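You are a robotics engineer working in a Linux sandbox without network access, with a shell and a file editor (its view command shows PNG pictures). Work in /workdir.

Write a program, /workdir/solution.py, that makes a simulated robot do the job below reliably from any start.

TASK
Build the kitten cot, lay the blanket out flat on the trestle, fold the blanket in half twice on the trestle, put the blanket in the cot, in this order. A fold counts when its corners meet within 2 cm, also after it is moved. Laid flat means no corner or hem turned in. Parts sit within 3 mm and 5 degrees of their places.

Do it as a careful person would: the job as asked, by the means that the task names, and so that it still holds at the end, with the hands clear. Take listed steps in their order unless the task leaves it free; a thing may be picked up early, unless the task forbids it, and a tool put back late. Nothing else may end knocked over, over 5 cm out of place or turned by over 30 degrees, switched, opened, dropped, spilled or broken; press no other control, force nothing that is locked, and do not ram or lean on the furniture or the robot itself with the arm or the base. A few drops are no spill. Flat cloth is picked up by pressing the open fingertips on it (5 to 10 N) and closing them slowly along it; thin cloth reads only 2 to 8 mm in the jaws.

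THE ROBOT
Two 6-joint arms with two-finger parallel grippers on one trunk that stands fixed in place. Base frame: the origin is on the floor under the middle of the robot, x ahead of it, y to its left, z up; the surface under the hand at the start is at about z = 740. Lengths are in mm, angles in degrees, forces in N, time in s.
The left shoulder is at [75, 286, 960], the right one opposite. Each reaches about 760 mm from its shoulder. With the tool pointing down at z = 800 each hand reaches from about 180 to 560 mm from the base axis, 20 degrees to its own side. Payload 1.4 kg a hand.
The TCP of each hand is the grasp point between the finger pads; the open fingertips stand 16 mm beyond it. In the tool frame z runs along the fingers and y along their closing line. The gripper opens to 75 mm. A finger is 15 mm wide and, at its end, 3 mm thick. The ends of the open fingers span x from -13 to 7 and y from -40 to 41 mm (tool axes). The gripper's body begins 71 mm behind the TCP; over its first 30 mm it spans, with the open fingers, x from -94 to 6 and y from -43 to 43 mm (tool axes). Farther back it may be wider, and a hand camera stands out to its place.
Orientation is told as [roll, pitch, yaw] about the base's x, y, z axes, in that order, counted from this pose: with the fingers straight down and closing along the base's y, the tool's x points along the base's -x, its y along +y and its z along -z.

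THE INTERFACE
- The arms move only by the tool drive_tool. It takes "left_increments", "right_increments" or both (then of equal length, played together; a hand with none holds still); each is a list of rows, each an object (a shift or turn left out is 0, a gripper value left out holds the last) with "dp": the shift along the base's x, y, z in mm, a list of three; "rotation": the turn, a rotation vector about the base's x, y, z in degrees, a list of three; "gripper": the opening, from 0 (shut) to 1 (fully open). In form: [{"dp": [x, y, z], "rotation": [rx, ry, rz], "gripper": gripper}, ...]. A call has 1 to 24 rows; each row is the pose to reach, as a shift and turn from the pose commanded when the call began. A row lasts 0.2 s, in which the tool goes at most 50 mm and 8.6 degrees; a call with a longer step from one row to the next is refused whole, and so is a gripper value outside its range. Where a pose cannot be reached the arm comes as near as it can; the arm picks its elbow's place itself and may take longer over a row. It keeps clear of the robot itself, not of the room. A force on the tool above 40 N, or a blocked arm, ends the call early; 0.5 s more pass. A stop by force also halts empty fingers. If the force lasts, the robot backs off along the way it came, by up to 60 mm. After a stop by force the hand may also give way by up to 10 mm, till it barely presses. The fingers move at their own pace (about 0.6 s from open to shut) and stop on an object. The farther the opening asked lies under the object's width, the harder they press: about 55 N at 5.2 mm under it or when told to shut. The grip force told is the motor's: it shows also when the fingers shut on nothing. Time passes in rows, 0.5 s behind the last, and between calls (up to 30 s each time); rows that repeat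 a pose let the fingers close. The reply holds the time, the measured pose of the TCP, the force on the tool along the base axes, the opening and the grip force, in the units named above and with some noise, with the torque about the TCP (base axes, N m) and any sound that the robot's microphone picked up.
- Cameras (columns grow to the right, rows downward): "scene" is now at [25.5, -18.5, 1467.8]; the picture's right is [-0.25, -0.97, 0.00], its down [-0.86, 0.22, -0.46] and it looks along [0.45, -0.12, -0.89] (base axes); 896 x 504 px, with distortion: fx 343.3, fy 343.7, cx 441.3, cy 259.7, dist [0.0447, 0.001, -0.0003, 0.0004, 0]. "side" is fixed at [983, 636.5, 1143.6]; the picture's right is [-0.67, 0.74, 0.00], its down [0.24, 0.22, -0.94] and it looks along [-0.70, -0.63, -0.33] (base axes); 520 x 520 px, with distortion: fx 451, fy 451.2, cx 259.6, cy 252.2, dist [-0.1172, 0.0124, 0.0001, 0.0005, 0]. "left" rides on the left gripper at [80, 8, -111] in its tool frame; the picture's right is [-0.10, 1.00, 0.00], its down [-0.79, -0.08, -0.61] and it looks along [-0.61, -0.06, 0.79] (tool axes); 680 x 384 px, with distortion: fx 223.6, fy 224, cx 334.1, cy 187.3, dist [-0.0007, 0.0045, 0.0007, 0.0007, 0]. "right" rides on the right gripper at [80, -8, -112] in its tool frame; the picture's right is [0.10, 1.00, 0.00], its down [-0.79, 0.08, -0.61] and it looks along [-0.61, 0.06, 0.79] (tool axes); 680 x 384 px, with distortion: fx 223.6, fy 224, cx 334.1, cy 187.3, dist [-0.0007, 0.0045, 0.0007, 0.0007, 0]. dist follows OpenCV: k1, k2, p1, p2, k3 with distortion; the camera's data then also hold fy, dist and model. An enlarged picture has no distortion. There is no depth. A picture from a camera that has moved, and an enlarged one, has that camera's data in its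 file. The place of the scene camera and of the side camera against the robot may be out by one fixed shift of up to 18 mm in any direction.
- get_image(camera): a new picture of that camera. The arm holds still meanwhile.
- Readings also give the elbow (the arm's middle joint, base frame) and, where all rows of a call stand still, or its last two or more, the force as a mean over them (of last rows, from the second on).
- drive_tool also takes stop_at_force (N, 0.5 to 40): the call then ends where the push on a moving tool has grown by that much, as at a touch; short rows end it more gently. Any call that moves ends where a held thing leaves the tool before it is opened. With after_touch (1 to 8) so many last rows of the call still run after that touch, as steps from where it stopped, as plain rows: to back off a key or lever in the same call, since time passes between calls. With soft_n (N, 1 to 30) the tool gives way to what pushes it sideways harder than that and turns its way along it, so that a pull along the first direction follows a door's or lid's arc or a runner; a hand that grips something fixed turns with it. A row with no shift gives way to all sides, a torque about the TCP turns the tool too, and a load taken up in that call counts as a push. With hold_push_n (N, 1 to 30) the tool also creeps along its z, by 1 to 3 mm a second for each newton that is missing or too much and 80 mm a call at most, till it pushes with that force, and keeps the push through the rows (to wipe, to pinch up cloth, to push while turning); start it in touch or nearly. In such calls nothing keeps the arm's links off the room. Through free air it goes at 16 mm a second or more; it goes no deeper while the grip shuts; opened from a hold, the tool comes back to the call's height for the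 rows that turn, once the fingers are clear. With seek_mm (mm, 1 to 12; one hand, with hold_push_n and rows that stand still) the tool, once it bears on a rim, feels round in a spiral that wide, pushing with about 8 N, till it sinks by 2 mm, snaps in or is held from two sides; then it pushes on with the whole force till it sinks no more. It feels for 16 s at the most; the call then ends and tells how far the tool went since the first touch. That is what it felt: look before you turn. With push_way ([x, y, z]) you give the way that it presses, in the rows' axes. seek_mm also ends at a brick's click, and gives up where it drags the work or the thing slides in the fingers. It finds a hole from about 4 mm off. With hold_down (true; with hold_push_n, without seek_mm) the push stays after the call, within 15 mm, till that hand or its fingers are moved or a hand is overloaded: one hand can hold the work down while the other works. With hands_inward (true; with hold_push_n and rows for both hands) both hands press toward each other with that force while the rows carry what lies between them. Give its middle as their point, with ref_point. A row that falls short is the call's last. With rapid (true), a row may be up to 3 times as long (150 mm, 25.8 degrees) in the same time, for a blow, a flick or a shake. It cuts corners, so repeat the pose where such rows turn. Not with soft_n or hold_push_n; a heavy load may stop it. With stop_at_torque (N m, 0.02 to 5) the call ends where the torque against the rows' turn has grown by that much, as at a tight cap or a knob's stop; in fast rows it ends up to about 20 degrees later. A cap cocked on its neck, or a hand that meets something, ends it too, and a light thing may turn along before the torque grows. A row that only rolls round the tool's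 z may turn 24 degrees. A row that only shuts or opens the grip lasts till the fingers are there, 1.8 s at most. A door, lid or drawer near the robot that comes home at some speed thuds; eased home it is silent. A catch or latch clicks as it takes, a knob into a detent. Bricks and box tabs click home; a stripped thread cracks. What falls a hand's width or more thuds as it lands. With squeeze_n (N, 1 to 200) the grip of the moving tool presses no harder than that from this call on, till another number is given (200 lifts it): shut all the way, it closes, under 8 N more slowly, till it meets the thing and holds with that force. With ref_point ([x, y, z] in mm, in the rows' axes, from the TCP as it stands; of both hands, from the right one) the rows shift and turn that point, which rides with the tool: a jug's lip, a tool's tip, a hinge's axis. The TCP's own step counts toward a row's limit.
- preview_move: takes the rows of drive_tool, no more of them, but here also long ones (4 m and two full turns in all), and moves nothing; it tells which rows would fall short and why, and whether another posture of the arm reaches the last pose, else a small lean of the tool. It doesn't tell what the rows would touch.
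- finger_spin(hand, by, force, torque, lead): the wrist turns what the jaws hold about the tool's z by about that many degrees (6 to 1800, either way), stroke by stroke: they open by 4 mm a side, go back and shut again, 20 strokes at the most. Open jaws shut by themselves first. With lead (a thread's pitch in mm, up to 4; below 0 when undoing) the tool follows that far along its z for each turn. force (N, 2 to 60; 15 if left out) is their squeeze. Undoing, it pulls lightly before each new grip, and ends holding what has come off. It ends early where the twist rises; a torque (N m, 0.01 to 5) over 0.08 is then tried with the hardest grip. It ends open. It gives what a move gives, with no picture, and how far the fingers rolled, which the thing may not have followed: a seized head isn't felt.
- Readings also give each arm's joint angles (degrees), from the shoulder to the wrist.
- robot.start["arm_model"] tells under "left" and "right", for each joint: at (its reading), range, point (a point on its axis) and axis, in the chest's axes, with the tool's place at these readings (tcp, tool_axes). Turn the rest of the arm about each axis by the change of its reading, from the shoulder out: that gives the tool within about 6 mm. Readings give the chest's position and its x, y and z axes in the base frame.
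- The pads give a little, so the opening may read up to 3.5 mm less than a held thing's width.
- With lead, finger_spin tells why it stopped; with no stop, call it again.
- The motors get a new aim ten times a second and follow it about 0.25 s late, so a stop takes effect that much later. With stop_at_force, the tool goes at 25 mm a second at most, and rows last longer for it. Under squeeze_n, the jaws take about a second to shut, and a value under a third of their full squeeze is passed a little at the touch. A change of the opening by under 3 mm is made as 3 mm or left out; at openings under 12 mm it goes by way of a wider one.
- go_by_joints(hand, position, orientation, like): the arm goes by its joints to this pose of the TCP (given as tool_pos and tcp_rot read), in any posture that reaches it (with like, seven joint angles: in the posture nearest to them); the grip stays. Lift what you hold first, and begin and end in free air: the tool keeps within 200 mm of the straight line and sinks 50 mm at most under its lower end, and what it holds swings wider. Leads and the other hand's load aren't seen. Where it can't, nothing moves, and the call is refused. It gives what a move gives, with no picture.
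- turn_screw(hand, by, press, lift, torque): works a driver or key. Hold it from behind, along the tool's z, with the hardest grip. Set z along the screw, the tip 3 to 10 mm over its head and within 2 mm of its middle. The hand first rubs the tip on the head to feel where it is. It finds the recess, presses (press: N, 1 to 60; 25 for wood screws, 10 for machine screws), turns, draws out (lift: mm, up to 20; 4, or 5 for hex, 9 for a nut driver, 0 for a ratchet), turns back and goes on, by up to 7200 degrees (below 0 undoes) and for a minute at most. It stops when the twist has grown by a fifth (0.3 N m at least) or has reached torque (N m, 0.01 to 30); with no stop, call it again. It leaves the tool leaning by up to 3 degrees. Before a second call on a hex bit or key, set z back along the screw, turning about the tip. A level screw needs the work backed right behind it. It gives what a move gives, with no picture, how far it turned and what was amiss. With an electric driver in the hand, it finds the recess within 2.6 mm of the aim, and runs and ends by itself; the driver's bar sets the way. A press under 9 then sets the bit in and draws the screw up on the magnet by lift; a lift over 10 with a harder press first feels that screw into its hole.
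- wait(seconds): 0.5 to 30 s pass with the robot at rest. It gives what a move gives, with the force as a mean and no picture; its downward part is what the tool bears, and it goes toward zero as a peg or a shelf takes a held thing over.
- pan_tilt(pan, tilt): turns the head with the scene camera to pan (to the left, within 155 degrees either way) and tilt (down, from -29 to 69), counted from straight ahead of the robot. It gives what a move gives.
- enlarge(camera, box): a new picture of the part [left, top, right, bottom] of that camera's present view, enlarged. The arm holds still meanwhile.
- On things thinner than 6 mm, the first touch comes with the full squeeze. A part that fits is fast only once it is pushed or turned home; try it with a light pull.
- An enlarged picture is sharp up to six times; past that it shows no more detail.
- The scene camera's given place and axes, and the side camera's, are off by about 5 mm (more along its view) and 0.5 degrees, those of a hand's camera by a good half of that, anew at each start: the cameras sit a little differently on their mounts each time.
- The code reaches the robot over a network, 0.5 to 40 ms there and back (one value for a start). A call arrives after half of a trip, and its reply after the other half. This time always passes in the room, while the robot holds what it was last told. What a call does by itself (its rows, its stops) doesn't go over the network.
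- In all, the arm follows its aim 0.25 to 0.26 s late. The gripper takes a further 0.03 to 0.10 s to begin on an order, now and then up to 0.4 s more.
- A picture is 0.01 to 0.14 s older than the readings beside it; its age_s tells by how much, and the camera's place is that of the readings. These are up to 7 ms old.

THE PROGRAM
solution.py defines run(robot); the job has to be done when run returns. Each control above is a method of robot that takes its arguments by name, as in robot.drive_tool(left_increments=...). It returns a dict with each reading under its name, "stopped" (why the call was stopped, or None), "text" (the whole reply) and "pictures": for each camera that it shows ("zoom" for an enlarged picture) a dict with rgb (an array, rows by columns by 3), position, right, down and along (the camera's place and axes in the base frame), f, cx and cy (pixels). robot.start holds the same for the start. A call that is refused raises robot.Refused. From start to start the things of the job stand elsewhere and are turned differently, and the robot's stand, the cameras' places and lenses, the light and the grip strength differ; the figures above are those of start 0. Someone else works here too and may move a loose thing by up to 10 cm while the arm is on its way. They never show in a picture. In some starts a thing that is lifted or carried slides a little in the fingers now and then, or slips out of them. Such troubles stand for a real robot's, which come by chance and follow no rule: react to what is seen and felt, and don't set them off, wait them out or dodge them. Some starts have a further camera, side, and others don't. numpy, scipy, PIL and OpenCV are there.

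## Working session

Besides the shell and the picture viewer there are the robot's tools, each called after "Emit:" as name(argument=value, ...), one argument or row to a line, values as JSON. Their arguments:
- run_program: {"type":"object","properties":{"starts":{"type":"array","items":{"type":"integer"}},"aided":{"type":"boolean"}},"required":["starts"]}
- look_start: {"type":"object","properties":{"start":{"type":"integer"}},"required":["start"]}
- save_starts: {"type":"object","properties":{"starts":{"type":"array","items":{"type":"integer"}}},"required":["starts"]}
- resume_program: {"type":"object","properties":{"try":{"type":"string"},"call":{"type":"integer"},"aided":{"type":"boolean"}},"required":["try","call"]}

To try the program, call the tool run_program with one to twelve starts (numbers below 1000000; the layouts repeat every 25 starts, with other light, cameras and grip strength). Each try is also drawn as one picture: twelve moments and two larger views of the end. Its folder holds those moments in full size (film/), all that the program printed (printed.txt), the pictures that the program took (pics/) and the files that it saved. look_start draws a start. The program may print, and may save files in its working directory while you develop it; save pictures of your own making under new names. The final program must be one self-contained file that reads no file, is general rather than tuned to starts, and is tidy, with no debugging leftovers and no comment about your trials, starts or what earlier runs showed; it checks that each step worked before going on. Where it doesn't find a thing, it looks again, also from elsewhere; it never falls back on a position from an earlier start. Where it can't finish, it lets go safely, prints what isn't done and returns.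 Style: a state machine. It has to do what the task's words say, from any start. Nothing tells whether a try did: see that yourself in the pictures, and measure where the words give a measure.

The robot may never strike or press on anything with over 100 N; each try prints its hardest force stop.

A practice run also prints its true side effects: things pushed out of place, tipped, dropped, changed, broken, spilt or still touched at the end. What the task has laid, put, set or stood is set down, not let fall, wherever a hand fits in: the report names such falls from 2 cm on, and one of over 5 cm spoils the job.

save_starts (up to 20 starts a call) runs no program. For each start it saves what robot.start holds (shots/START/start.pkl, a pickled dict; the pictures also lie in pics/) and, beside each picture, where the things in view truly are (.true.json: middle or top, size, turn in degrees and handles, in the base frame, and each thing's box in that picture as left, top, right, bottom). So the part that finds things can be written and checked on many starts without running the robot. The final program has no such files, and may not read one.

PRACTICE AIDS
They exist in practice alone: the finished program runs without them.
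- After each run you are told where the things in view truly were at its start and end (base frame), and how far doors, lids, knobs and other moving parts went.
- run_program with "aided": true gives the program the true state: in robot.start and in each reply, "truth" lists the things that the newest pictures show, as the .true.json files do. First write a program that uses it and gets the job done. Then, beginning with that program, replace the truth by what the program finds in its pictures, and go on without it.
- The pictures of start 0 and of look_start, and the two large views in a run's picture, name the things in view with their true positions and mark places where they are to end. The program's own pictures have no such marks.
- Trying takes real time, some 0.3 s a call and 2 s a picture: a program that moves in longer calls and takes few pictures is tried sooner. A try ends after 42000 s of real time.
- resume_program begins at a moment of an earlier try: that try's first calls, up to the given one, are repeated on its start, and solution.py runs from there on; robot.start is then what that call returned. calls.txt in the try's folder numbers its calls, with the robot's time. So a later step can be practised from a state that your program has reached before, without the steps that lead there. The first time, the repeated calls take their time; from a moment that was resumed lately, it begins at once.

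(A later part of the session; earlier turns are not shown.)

```bash
cd /workdir; cat src/i_fold.py
```

```text
# ---------------------------------------------------------------- folding

Q = dict(deep=37, lead={1: (-15, -5, 0), -1: (4, -5, 0)}, lead2={1: (7, 3, 0), -1: (-3, -5, 0)}, inset=18, splay=45, nod=30, narrow=0, short=26, drag=20, low=22, aside=3, gap=36, tilt=30, stroke=15)


def rectangle(outline, way):
    """Where the four sides of an outline meet, counter-clockwise from the near right as seen along a heading."""
    points = outline.points[:, :2]
    box = cv2.boxPoints(cv2.minAreaRect(points.astype(np.float32))).astype(float)
    box = np.array([box[np.argmax(unit(box - box.mean(0)) @ toward(way + angle)[:2])] for angle in (-135, -45, 45, 135)])

    def side(start, end, across):
        run, inset = (points - start) @ unit(end - start), (points - start) @ unit(across - start)
        near = points[(inset < 50) & (run > 35) & (run < 120)]
        if len(near) < 10:
            raise Trouble("the blanket doesn't lie as a rectangle")
        x, y, *point = cv2.fitLine(near.astype(np.float32), cv2.DIST_HUBER, 0, 0.01, 0.01).ravel()
        return -y, x, np.dot((-y, x), point)

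    lines = np.array([(side(corner, before, after), side(corner, after, before))
                      for before, corner, after in zip(np.roll(box, 1, 0), box, np.roll(box, -1, 0))])
    return np.array([at_height(np.linalg.solve(pair[:, :2], pair[:, 2]), TABLE_Z) for pair in lines])


def misfit(outline, way, size):
    """By how many mm an outline's sides miss a size, and by how many it strays from sharp corners and fair sides."""
    if abs(outline.area / np.prod(size) - 1) < 0.2:
        with contextlib.suppress(Trouble):
            corners = rectangle(outline, way)
            sides = np.roll(corners, -1, 0) - corners
            dents = np.abs(np.cross(unit(sides), outline.points[:, None] - corners)[..., 2]).min(1)
            gaps = norm((outline.points[:, None] - corners)[..., :2]).min(0)
            trace("misfit", norm(sides), dents.max(), gaps)
            return np.abs(norm(sides) - np.tile(size, 2)).max(), max(dents.max() / 2, gaps.max())
    return np.inf, np.inf


class Fold:
    """The way of the hands that bring one edge of the lying blanket over onto the opposite one.

    corners run counter-clockwise from the right end of the edge that is lifted, as seen along the fold;
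    sides tells for each hand whether it takes the left end (1) or the right one (-1).
    On its way up, the edge draws the rest of the blanket after it by a drag.
    """

    def __init__(self, outline, corners, sides, layers, drag):
        self.outline, self.sides, self.layers, self.drag = outline, sides, layers, drag
        run = corners[[1, 2]].mean(0) - corners[[0, 3]].mean(0)
        self.way, self.length = heading(run), norm(run)
        self.starts = {hand: corners[(3 + 3 * side) // 2] for hand, side in sides.items()}
        self.ends = {hand: corners[(3 + side) // 2] for hand, side in sides.items()}
        self.flaps = dict.fromkeys(sides, 19 + 4 * layers)
        self.nips = {hand: corner_nip(self.starts[hand], self.way - 45 * side, Q["deep"] if loose else 38 + 6 * layers, step=P["step"] * loose).facing(self.way)
                     for hand, side in sides.items() for loose in [layers > 1 and side > 0]}

    def point(self, hand, corners, run, up):
        """The fingers at a crease gather more cloth, so they come down farther in."""
        inset = Q["inset"] + 22 * (corners is self.ends and self.layers > 1 > self.sides[hand])
        return corners[hand] + turn(EZ, self.way) @ (run, -self.sides[hand] * inset, up)

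    def station(self, hand, point, share, **options):
        """The fingers turn from the hanging cloth to the lying one as the share of it that lies grows."""
        side = self.sides[hand]
        care = (np.array([0.4, 0.15, 0.25]) + 0.5 * (share == 1)) * (1.4 ** side if self.layers > 1 else 1)
        return Station(point, self.way + Q["splay"] * side * share, -Q["nod"] * share, care, sway=-25 * side * (1 - share), **options)

    def tug(self):
        return {hand: [Station(self.point(hand, self.starts, 6, 24), nip.closing, care=(0.6, 0.3, 0.6), margin=4, give=15)]
                for hand, nip in self.nips.items()}

    def lift(self):
        lying, stations = self.length / 2 + 25, {}
        line = self.length - self.drag - lying - 42
        for hand, flap in self.flaps.items():
            free = self.length - flap
            high = np.interp(lying, *trailing(free, np.linspace(0, free - 1, 50)))
            course = [(12 + line / 4, 0.4 * high), (0.6 * line, 0.75 * high), (line, high), (line + 10, free - lying + 35)]
            stations[hand] = [self.station(hand, self.point(hand, self.starts, *stop), 0, give=30) for stop in course]
            stations[hand][-1].shown = np.concatenate([np.linspace(*self.ends.values(), 3) - (self.drag + back) * toward(self.way) for back in (0, 30, 90)])
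        return stations

    def descent(self, drag=0.0):
        stations = {}
        for hand, flap in self.flaps.items():
            free = self.length / 2 - flap
            course = [(*trailing(free, share * free, 0.25), share) for share in (0, 0.15, 0.4, 0.65)] + [(free, 11, 1)]
            stations[hand] = [self.station(hand, self.point(hand, self.ends, run - drag - self.length / 2, up + 6 * self.layers), share,
                                           opening=20, margin=4, give=0) for run, up, share in course]
        return stations

    def course(self):
        return {hand: self.lift()[hand][2:] + row[2::2] for hand, row in self.descent(self.drag).items()}

    def slide(self, hand, outline, drag):
        """How the corner that a hand is to meet has slid."""
        offsets = self.ends[hand] - self.outline.points
        return outline.follow(self.outline, (norm(offsets) < 260) & (offsets @ toward(self.way) < 160), shift(-drag * toward(self.way)))

    def gauge(self, hand, outline, hold):
        """Measures the flap in a hand by how far the taut cloth reaches from it."""
        with contextlib.suppress(Unseen):
            end = apply(self.slide(hand, outline, 18), self.ends[hand])
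            flap = (self.ends[hand] - self.starts[hand] - end + hold) @ toward(self.way)
            self.flaps[hand] += 0.4 * self.layers * (np.clip(flap, 12, 55) - self.flaps[hand])
        trace("flap", hand, self.flaps[hand], flap=(self, hand, outline, hold))

    def aim(self, outline, leads):
        """Follows the corners that are to be met; a hidden one is taken to have slid like the other."""
        slides = {}
        for hand in HANDS:
            with contextlib.suppress(Unseen):
                slides[hand] = self.slide(hand, outline, self.drag)
                slides.setdefault(OTHER[hand], slides[hand])
        if not slides:
            raise Unseen("too little of the blanket's hem is in sight")
        self.way += np.mean([heading(slide[:3, 0]) for slide in slides.values()])
        self.ends = {hand: apply(slides[hand], self.ends[hand]) + turn(EZ, self.way) @ leads[side] for hand, side in self.sides.items()}


class Transfer:
    """The way of the hands that carry the folded blanket by the ends of its open long edge and lay it across the cot.

    The right hand scoops up the four corners while the left one pins the layers behind them.
    """

    def __init__(self, outline, corners):
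        way, rim = heading(corners[[0, 3]].mean(0) - corners[1:3].mean(0)), outline.picture.raised(outline.points, TABLE_Z + 12)
        low, high = np.percentile(rim @ turn(EZ, way), (5, 95), 0)
        self.start, self.length = frame(turn(EZ, way)) @ shift(low[0], (low[1] + high[1]) / 2, TABLE_Z), high[0] - low[0]
        self.inward, self.hanging = way - 45, self.length - 35
        self.corner = chord(rim, self.inward, 20)[0] - 20 * toward(self.inward)
        self.pin = self.corner + (P["scoop"] + Q["gap"]) * toward(self.inward)
        self.nips = {"left": Squeeze(rim, way + 45).facing(way),
                     "right": corner_nip(self.corner, self.inward, P["scoop"], care=(1, 2, 4), step=P["rise"])}
        self.holds = {hand: apply(inverse(self.start), nip.point + nip.slide) for hand, nip in self.nips.items()}

    def overreach(self):
        """By how much, and which way, the four corners lie too far off for the scoop."""
        reach = at_height(self.corner - 55 * toward(self.inward) - ARM_BASE["right"], 0)
        return norm(reach) - 475, unit(reach)

    def bed(self, cot):
        """Where in the cot the held edge is to lie."""
        return min((cot @ frame(turn(EZ, way)) @ shift(10 - self.length / 2, -Q["aside"], COT_FLOOR) for way in (-90, 90)), key=lambda bed: bed[0, 0])

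    def strain(self, cot):
        """How far the hands must stretch, huddle up to the body or turn, to lay the blanket in a cot that stands so."""
        bed = self.bed(cot)
        points = apply(bed, [[(run, hold[1], 0) for run in (self.length, 30)] for hold in self.holds.values()])
        reach = norm((points - [[ARM_BASE[hand]] for hand in self.holds])[..., :2])
        return (((np.maximum(reach - 560, 0) / 50) ** 2 + (np.maximum(270 - points[..., 0], 0) / 25) ** 2).sum()
                + ((heading(-bed[:3, 0]) + 12) / 15) ** 2)

    def stations(self, place, course):
        """Near the ground, the fingers turn so that the corners can fall flat from them."""
        way, stations = heading(place[:3, 0]), {hand: [] for hand in HANDS}
        for run, up in course:
            low = np.clip(1.3 - up / 100, 0, 1)
            left, right = apply(place, [(run, self.holds["left"][1] + Q["narrow"], max(up, 34)), (run, self.holds["right"][1] - Q["narrow"], up)])
            options = dict(margin=2, give=30 * (low == 0))
            stations["left"].append(Station(left, way - 45, 0, (0.3, 0.15, 0.2 + 0.15 * low), opening=20 + 20 * low, **options))
            stations["right"].append(Station(right, way - 45 * low, Q["tilt"] * low, (0.7, 0.4, 0.6), opening=20, sway=35 * (low - 1), **options))
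        return stations

    def peel(self):
        return self.stations(self.start, [(100, 110)])

    def lift(self, cot):
        rise = self.stations(self.start, [(0.6 * self.length, self.hanging - 20), (0.6 * self.length, self.hanging + 110)])
        over = self.stations(self.bed(cot), [(0.6 * self.length, self.hanging + 85), (self.length + Q["drag"], self.hanging + 55)])
        return {hand: rise[hand] + over[hand] for hand in HANDS}

    def descent(self, cot):
        course = [trailing(self.hanging, share * self.hanging) for share in (0.01, 0.2, 0.4, 0.6, 0.75)]
        course = [(self.length + Q["drag"] - run, up) for run, up in course if up > Q["low"] + 10]
        return self.stations(self.bed(cot), course + [(Q["short"], Q["low"])])

    def course(self, cot):
        """The stations that decide how to take hold; the right hand's camera is to be on the outside."""
        stations = {hand: self.lift(cot)[hand][1::2] + self.descent(cot)[hand][2:3] + self.descent(cot)[hand][-1:] for hand in HANDS}
        stations["right"][-1].flips = (0,)
        return stations

    def vacated(self):
        """The patch of the trestle that comes into view as the four corners are lifted off it."""
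        patch = block(np.arange(6, 40, 2), np.arange(-30, 31, 2), [3])
        return self.corner + patch[np.abs(patch[:, 1]) < patch[:, 0]] @ turn(EZ, self.inward).T


class Folder:
    """Folds the flat blanket twice and lays it in the cot."""

    def __init__(self, cloth):
        self.cloth, self.rig, self.scene = cloth, cloth.rig, cloth.scene

    def fold(self, folds, leads):
        """Makes the easiest of some folds; leads tell how far the corners are to land from those that are seen."""
        cloth, rig = self.cloth, self.rig
        fold = min(folds, key=lambda fold: cloth.effort(fold.nips, fold.course())) if folds[1:] else folds[0]
        trace("fold", fold.sides, fold.ends)
        cloth.take(fold.nips, fold.course())
        cloth.carry(fold.tug(), pace=0.3)
        outline = cloth.look()
        for hand in HANDS:
            fold.gauge(hand, outline, tip(rig.pose(hand)))
        cloth.carry(fold.lift(), pace=0.4)
        fold.aim(cloth.look(), leads)
        cloth.lower(cloth.plan(fold.descent(), cloth.flips)[0],
                    {hand: (1 - side * (fold.layers - 1)) / 2 for hand, side in fold.sides.items()})
        trace("stage", stage=(cloth, fold), keep_at=(self, fold))
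        cloth.let_go({hand: 15 * toward(fold.way + 45 * side) for hand, side in fold.sides.items()})

    def fold_once(self, outline, corners):
        """Folds the near half onto the far one, which it first draws within reach of both hands."""
        crease, back = (corners[[0, 3]] + corners[[1, 2]]) / 2, unit(corners[0] - corners[1])
        nearest = np.interp(corners[3, 1], (250, 300), (305, 255))
        drag = max(drag for drag in range(30, 221, 5) if drag == 30 or (self.scene.on_table(crease + drag * back, 45).all()
                                                                        and (crease + drag * back)[:, 0].min() > nearest))
        self.fold([Fold(outline, corners, {"left": 1, "right": -1}, 1, drag)], Q["lead"])

    def fold_twice(self, outline, corners):
        drag = np.clip(-40 - corners[1, 1], 30, LONG / 2 - 15)
        self.fold([Fold(outline, np.roll(corners, 1, 0), {"left": side, "right": -side}, 2, drag) for side in (1, -1)], Q["lead2"])

    def draw_near(self, transfer):
        """Slides the folded blanket toward the right arm; the soft arm trails its command by some way."""
        excess, away = transfer.overreach()
        with self.cloth.pinned("left", transfer.pin + 15 * toward(transfer.inward), transfer.inward):
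            self.rig.move({"left": shift(-(excess + 25) * away) @ self.rig.goal["left"]}, pace=0.3)

    def tuck_in(self, transfer):
        """Lays the folded blanket in the cot; tells where in the cot its four corners are."""
        cloth, rig, cot = self.cloth, self.rig, self.scene.cot
        for hand, flip in cloth.plan(approaches(transfer.nips, transfer.course(cot)))[1].items():
            transfer.nips[hand].flips = (flip,)
        with cloth.pinned("left", transfer.pin, transfer.inward):
            cloth.take({"right": transfer.nips["right"]})
        picture = rig.close_up(transfer.vacated(), 90, "right")
        left_behind = sample(colour_masks(picture)["cloth"].astype(np.float32), picture.pixels(transfer.vacated())).mean()
        trace("taken", left_behind, tuck=cloth, marked=(picture, transfer.vacated()))
        if left_behind > 1.03:
            raise Trouble("a layer of the blanket was left behind")
        cloth.take({"left": transfer.nips["left"]})
        cloth.carry(transfer.peel(), pace=0.4)
        trace("peeled", tuck=cloth)
        cloth.carry(transfer.lift(cot), pace=0.4)
        rig.stay(HANDS, bias=rig.sag(HANDS, 0.7), rows=4)
        trace("over", tuck=cloth, keep_at=(self, transfer))
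        return self.lay_in(transfer)

    def lay_in(self, transfer):
        cloth, rig, cot = self.cloth, self.rig, self.scene.cot
        cloth.carry(transfer.descent(cot), pace=0.4)
        trace("laid", tuck=cloth)
        cloth.let_go({"right": Q["stroke"] * toward(heading(transfer.bed(cot)[:3, 0]) + 135)})
        cloth.flips = {}
        rig.stay(["left"], {"left": (10, 75)}, rows=6, more=True)
        rig.move({"left": shift(90 * EZ) @ rig.goal["left"]}, pace=0.4)
        return apply(inverse(cot) @ transfer.bed(cot), transfer.holds["right"])
```

```bash
cd /workdir; cat dev/t2.py; cat dev/sol_queue.py; cat dev/queue.txt; cat dev/sol_loop.py
```

```text
R=dict(mode='edge',depth=44,step=8,inset=28,nod=35,nod_end=25,drag=20,low=14,push=4,flap=30,open=45,back=12,wide=0,fr=0.3,splay=0,goal=(500,70),press=8)
def offs(c,tag,way,pts=None,size=400):
    if SPY[0] is None: print(tag); return
    at=(tip(c.rig.pose('left'))+tip(c.rig.pose('right')))/2; at=at_height(at,(at[2]+760)/2)
    p=c.rig.close_up(at+block((-130,260),(-190,190),[0]) if pts is None else pts,4); C=np.array(SPY[0].T['blanket']['own_corners'],float)[c.ids][[1,0,3,2]]
    img=cv2.resize(u8(p),(p.size[0]*size//p.size[1],size),interpolation=cv2.INTER_AREA)
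    if 'side' in SPY[0].start['pictures'] and R.get('side',1): img=np.concatenate([img,side_view(at if pts is None else C.mean(0),230,200,(460,400))],1)
    trace('OFF'+tag,*((C[1:]-C[0])@turn(EZ,way)).round().astype(int).tolist(),'z',int(C[0,2]-740),'max',int(max(norm((p-q)[:2]) for p in C for q in C)),[c.rig.gap(h) for h in HANDS],img=img)
def turn_round(f,outline,corners):
    cloth,rig=f.cloth,f.rig
    way=heading(corners[1:3].mean(0)-corners[[0,3]].mean(0)); start=frame(turn(EZ,way),corners.mean(0)); end=frame(turn(EZ,cloth.way(90)),at_height(R['goal'],TABLE_Z))
    spots={'left':(55,80),'right':(-45,-75)}
    st={h:[Station(apply(pl,(*spots[h],up)),heading(pl[:3,0])-45,care=(0.6,0.4,0.6),opening=30,margin=2,give=0) for s,up in ((0,80),(0,12),(.25,12),(.5,12),(.75,12),(1,12),(1,80)) for pl in [blend(start,end,s)]] for h in HANDS}
    paths=cloth.plan(st)[0]
    rig.travel({h:p[0] for h,p in paths.items()},f.scene.boxes(),dict.fromkeys(HANDS,30)); free=rig.sag(HANDS)
    rig.move({h:p[1] for h,p in paths.items()},bias={h:free[h]+rig.lean(h,-R['push']*EZ) for h in HANDS},pace=.5,more=True)
    rig.move({h:p[2:-1] for h,p in paths.items()},pace=.35); trace('turned',[(tip(rig.pose(h))-tip(rig.goal[h]),rig.goal[h][:3,2]) for h in HANDS])
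    rig.move({h:[shift(30*EZ)@rig.pose(h),p[-1]] for h,p in paths.items()},bias=free,pace=.5)
class Carry:
    def __init__(s,outline,corners):
        way=heading(corners[1:3].mean(0)-corners[[0,3]].mean(0)); rim=outline.picture.raised(outline.points,TABLE_Z+12)
        low,high=np.percentile(rim@turn(EZ,way),(5,95),0); s.start,s.length,s.width=frame(turn(EZ,way))@shift(low[0],(low[1]+high[1])/2,TABLE_Z),*(high-low)[:2]
        s.nips={}
        for h,side in SIDE.items():
            if R['mode']=='edge': n=Nip(apply(s.start,(R['depth'],side*(s.width/2-R['inset']),0)),way,R['depth']+14,step=R['step'])
            if R['mode']=='corner': n=corner_nip(apply(s.start,(0,side*s.width/2,0)),way-45*side,R['depth']+12,R['step'])
            if R['mode']=='squeeze': n=Squeeze(rim,way-45*side,70)
            s.nips[h]=n.facing(way)
        s.holds={h:apply(inverse(s.start),n.point+getattr(n,'slide',0)) for h,n in s.nips.items()}; s.twist={h:wrap(n.closing-way) for h,n in s.nips.items()}
        s.hanging=s.length-R['flap']
    def stations(s,place,course):
        return {h:[Station(apply(place,(run,s.holds[h][1]+side*R['wide'],up)),heading(place[:3,0])+s.twist[h],tilt*np.cos(np.radians(s.twist[h])),(0.5,0.3,0.4),opening=20,margin=2,give=30*int(share),sway=tilt*np.sin(np.radians(s.twist[h]))*SW)
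                   for run,up in course for share in [np.clip(up/100-0.3,0,1)] for tilt in [R['nod']*share+R['nod_end']*(1-share)]] for h,side in SIDE.items()}
    def lift(s):
        return s.stations(s.start,[(s.length-run,up+10) for run,up in [trailing(s.hanging,k*s.hanging,.2) for k in (.7,.4,.1)]]+[(s.length-30,s.hanging+70)])
    def descent(s,bed):
        course=[(0,s.hanging+55)]+[trailing(s.hanging,k*s.hanging,R['fr']) for k in (.01,.2,.4,.6,.75)]
        return s.stations(bed,[(s.length+R['drag']-run,up+8) for run,up in course]+[(R['flap'],R['low'])])
SW=-1
def carry_trial(f,o,corners,bed=None):
    c,rig=f.cloth,f.rig; t=Carry(o,corners); bed=t.start if bed is None else bed(t); way=heading(t.start[:3,0]); P['press']=R['press']
    c.take(t.nips,{h:t.lift()[h][1::2]+t.descent(bed)[h][1::5] for h in HANDS}); offs(c,'nip',way)
    c.carry(t.lift(),pace=.4); d=t.descent(bed); c.carry({h:d[h][:1] for h in HANDS},pace=.4); rig.stay(HANDS,bias=rig.sag(HANDS,.7),rows=4); way=heading(bed[:3,0]); offs(c,'hang',way); trace('z',[rig.goal[h][:3,2] for h in HANDS])
    c.carry({h:d[h][1:] for h in HANDS},pace=.35); offs(c,'laid',way); trace('z',[rig.goal[h][:3,2] for h in HANDS])
    c.flips={}; rig.move({h:shift(-R['back']*bed[:3,0])@rig.goal[h] for h in HANDS},dict.fromkeys(HANDS,(10,R['open'])),rows=5,more=True)
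    rig.move({h:shift(90*EZ-20*bed[:3,0])@rig.goal[h] for h in HANDS},pace=.4); return way
def try_t2(robot,run,call,**k):
    j,st=again(robot,run,call); R.update(k); c,f=j.cloth,j.folder; offs(c,'start',c.way(-90),j.outline.points)
    turn_round(f,*j.shape()); o=c.look(); offs(c,'turned',c.way(),o.points)
    way=carry_trial(f,o,rectangle(o,c.way())); o=c.look(); offs(c,'end',way,o.points)
CALL={12:102,7:136,15:129,2:130,13:156}
def t2(robot,**k): try_t2(robot,'098',CALL[start_no()],**k)
S=dict(depth=50,step=14,pin=10,gap=48,sway=35,nod0=0,nod=30,low=22,drag=25,stroke=15,press=8,narrow=0,see=1,short=30)
class Scoop(Transfer):
    def __init__(s,o,co):
        super().__init__(o,co); way=heading(s.start[:3,0]); rim=o.picture.raised(o.points,TABLE_Z+10); s.inward=way-45
        s.corner=rim[np.argmin(rim@toward(s.inward))]; s.nips['right']=corner_nip(s.corner,s.inward,S['depth'],S['step']).facing(way)
        s.holds['right']=apply(inverse(s.start),s.nips['right'].point); s.hanging=s.length-35
    def bed(s,cot): return s.start
    def stations(s,place,course):
        st=super().stations(place,course); way=heading(place[:3,0])
        st['right']=[Station(apply(place,(run,s.holds['right'][1]-Q['narrow'],up)),way-45*(1-share),S['nod']*(1-share)+S['nod0']*share,(0.7,0.4,0.6),opening=20,margin=2,give=30*int(share),sway=-S['sway']*share) for run,up in course for share in [np.clip(up/100-0.3,0,1)]]
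        return st
    def course(s,cot): return {h:s.lift(cot)[h][1::2]+s.descent(cot)[h][2:3]+s.descent(cot)[h][-1:] for h in HANDS}
def scoop_trial(f,o,co):
    c,rig=f.cloth,f.rig; Q.update({k:S[k] for k in ('low','drag','narrow','short')}); t=Scoop(o,co); way=c.way(-90); n=t.nips['right']; P['press']=S['press']; course=t.course(None)
    if S['pin']:
        pt=n.point+S['gap']*toward(t.inward); pins=[Station(pt+up*EZ,t.inward,-35,(0.3,0.2,0.3),margin=2,give=0) for up in (90,10,10)]
        paths,flips=c.plan({'right':n.stations(),'left':pins}); rig.travel({'left':paths['left'][0]},f.scene.boxes(),{'left':0}); free=rig.sag(['left'])
        rig.move({'left':paths['left'][1]},bias={'left':free['left']+rig.lean('left',-S['pin']*EZ)},pace=.4); c.flips['left']=0; trace('pin',tip(rig.pose('left'))-pt,rig.goal['left'][:3,2])
    if S['see'] and SPY[0]: PEEK[:]=['right',[]]
    ok=c.pinch({'right':n},None if S['pin'] else course)
    if PEEK: sheet(PEEK[1],5); PEEK[:]=[]
    if S['pin']: del c.flips['left']; rig.move({'left':[shift(30*EZ)@rig.pose('left'),shift(60*toward(t.inward))@paths['left'][0]]},bias=free)
    offs(c,'nip',way); P['press']=8
    if S.get('only'): return way
    c.take({'left':t.nips['left']},None)
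    c.carry(t.peel(),pace=.4); c.carry(t.lift(None),pace=.4); rig.stay(HANDS,bias=rig.sag(HANDS,.7),rows=4); offs(c,'hang',way); trace('z',[rig.goal[h][:3,2] for h in HANDS],c.flips)
    c.carry(t.descent(None),pace=.4); offs(c,'laid',way); trace('z',[rig.goal[h][:3,2] for h in HANDS])
    c.let_go({'right':-S['stroke']*toward(t.inward)}); c.flips={}
    rig.stay(['left'],{'left':(10,75)},rows=6,more=True); rig.move({'left':shift(90*EZ)@rig.goal['left']},pace=.4); return way
def t3(robot,**k):
    j,st=again(robot,'098',CALL[start_no()]); S.update(k); c,f=j.cloth,j.folder
    way=scoop_trial(f,*j.shape())
    if not S.get('only'): o=c.look(); offs(c,'end',way,o.points)
G=dict(depth=58,margin=16,step=16,pin=7,gap=42,drag=(0,0),press=8,sway=0.7,pnod=-30,see=0)
def rel(c,n):
    if SPY[0] is None: return
    C=np.array(SPY[0].T['blanket']['own_corners'],float)[c.ids][[1,0,3,2]]-c.off; return ((C-n.point)@turn(EZ,n.closing)).round().astype(int).tolist()
class Shove(Nip):
    def __init__(s,corner,inward):
        super().__init__(corner+((75*np.cos(np.radians(G['nod']))-G['margin'])*toward(inward)-G['lat']*toward(inward+90)),inward,75,care=(1,G['sway'],4),step=G['step']); s.slide=G['push']*toward(inward); s.up=75*np.sin(np.radians(s.nod(75)))-1
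    def stations(s):
        st=super().stations(); st[2].point=s.point+s.slide+12*EZ; st[0].point=st[1].point+70*EZ
        for x in st: x.sway=G['lean']
        return st
    def nod(s,opening): return max(super().nod(opening),G['nod'])
    def shutting(s,start,end,share):
        first,now,last=(s.nod(o*s.opening) for o in (1,1-share,0)); pose=blend(start,end,(now-first)/(last-first) if last>first else share); outer=lambda p,o:min(apply(p,TIP+np.outer((-.5,.5),EY)*o),key=lambda q:q@toward(s.closing))
        o=s.opening*(1-share); goal=outer(start,s.opening)+(s.opening*np.cos(np.radians(first))*share*G['follow']+G['push']*min(1,share*G['early']))*toward(s.closing)-G['sink']*min(share,.6)*EZ+G['rise']*max(share-.6,0)/.4*EZ
        return shift(goal-outer(pose,o))@pose
G.update(lat=0,lean=0,push=15,nod=0,follow=1.0,early=4,sink=3,rise=6,margin=12)
def grip_trial(f,o,co):
    c,rig=f.cloth,f.rig; t=Transfer(o,co); way=heading(t.start[:3,0]); inward=way-45; B=f.scene.boxes('table','blanket'); P['press']=G['press']
    rim=o.picture.raised(o.points,TABLE_Z+8); corner=rim[np.argmin(rim@toward(inward))]
    n=Shove(corner,inward); pt=n.point+n.slide+G['gap']*toward(inward); d=np.r_[G['drag'],0]
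    if G['pin']:
        path=c.plan({'left':[Station(p,inward,G['pnod'],(1,1,2),margin=2,give=0) for p in (pt+80*EZ,pt+40*EZ,pt+12*EZ,pt+d+12*EZ,pt+d+100*EZ+60*toward(inward))]})[0]['left']
        rig.travel({'left':path[0]},f.scene.boxes(),{'left':0},more=True); rig.move({'left':path[1]}); free=rig.sag(['left'])
        rig.move({'left':path[2]},bias=free,pace=.4,more=True); rig.stay(['left'],bias={'left':free['left']+rig.lean('left',-G['pin']*EZ)},rows=2); at=tip(rig.pose('left')); trace('pin',at-pt,rig.goal['left'][:3,2])
        if d.any(): rig.move({'left':path[3]},pace=.3); n=Shove(corner+tip(rig.pose('left'))-at,inward)
        c.flips['left']=0
    if SPY[0]: rig.close_up(n.point+block((-45,55),(-65,65),[15]),0); trace('anew',rel(c,n))
    plan=c.plan; c.plan=lambda st,fl=None: plan_paths(rig,st,B,fl)[1:]
    if G['see'] and SPY[0]: PEEK[:]=['right',[]]
    ok=c.pinch({'right':n}); del c.plan
    if PEEK: sheet(PEEK[1],5); PEEK[:]=[]
def t4(robot,**k):
    j,st=again(robot,'098',CALL[start_no()]); G.update(k); j.cloth.pinning=False; grip_trial(j.folder,*j.shape())
def t5(robot,call,run='098',**k):
    j,st=again(robot,run,call); setq(k); c=j.cloth; j.fold_twice(); fold_state(c,c.look(),'2')
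def t6(robot,call,run='098',**k):
    j,st=again(robot,run,call); setq(k); j.cloth.pinning=False; HALT[:]=['TIDY_UP','SPREAD','MAKE_ROOM']; j.run(st)
import sys; sys.path.insert(0,'/workdir/dev')
from lib import *
@guard
def run(robot):
    VERBOSE[0]=False; exec(pop(),{**globals(),'robot':robot}); log('END')
import sys; sys.path.insert(0,'/workdir/dev')
from lib import *
@guard
def run(robot):
    VERBOSE[0]=False; CAP[0]=700; VARY.update({'s1l,s1r':[((15,45),(15,45)),((15,80),(15,80))],'s2r':[(15,45),(36,70)],'wall':[117,122]})
    Job.tidy_up=lambda j:State.INSPECT
    whole(robot,'MAKE_ROOM'); log('END')
```

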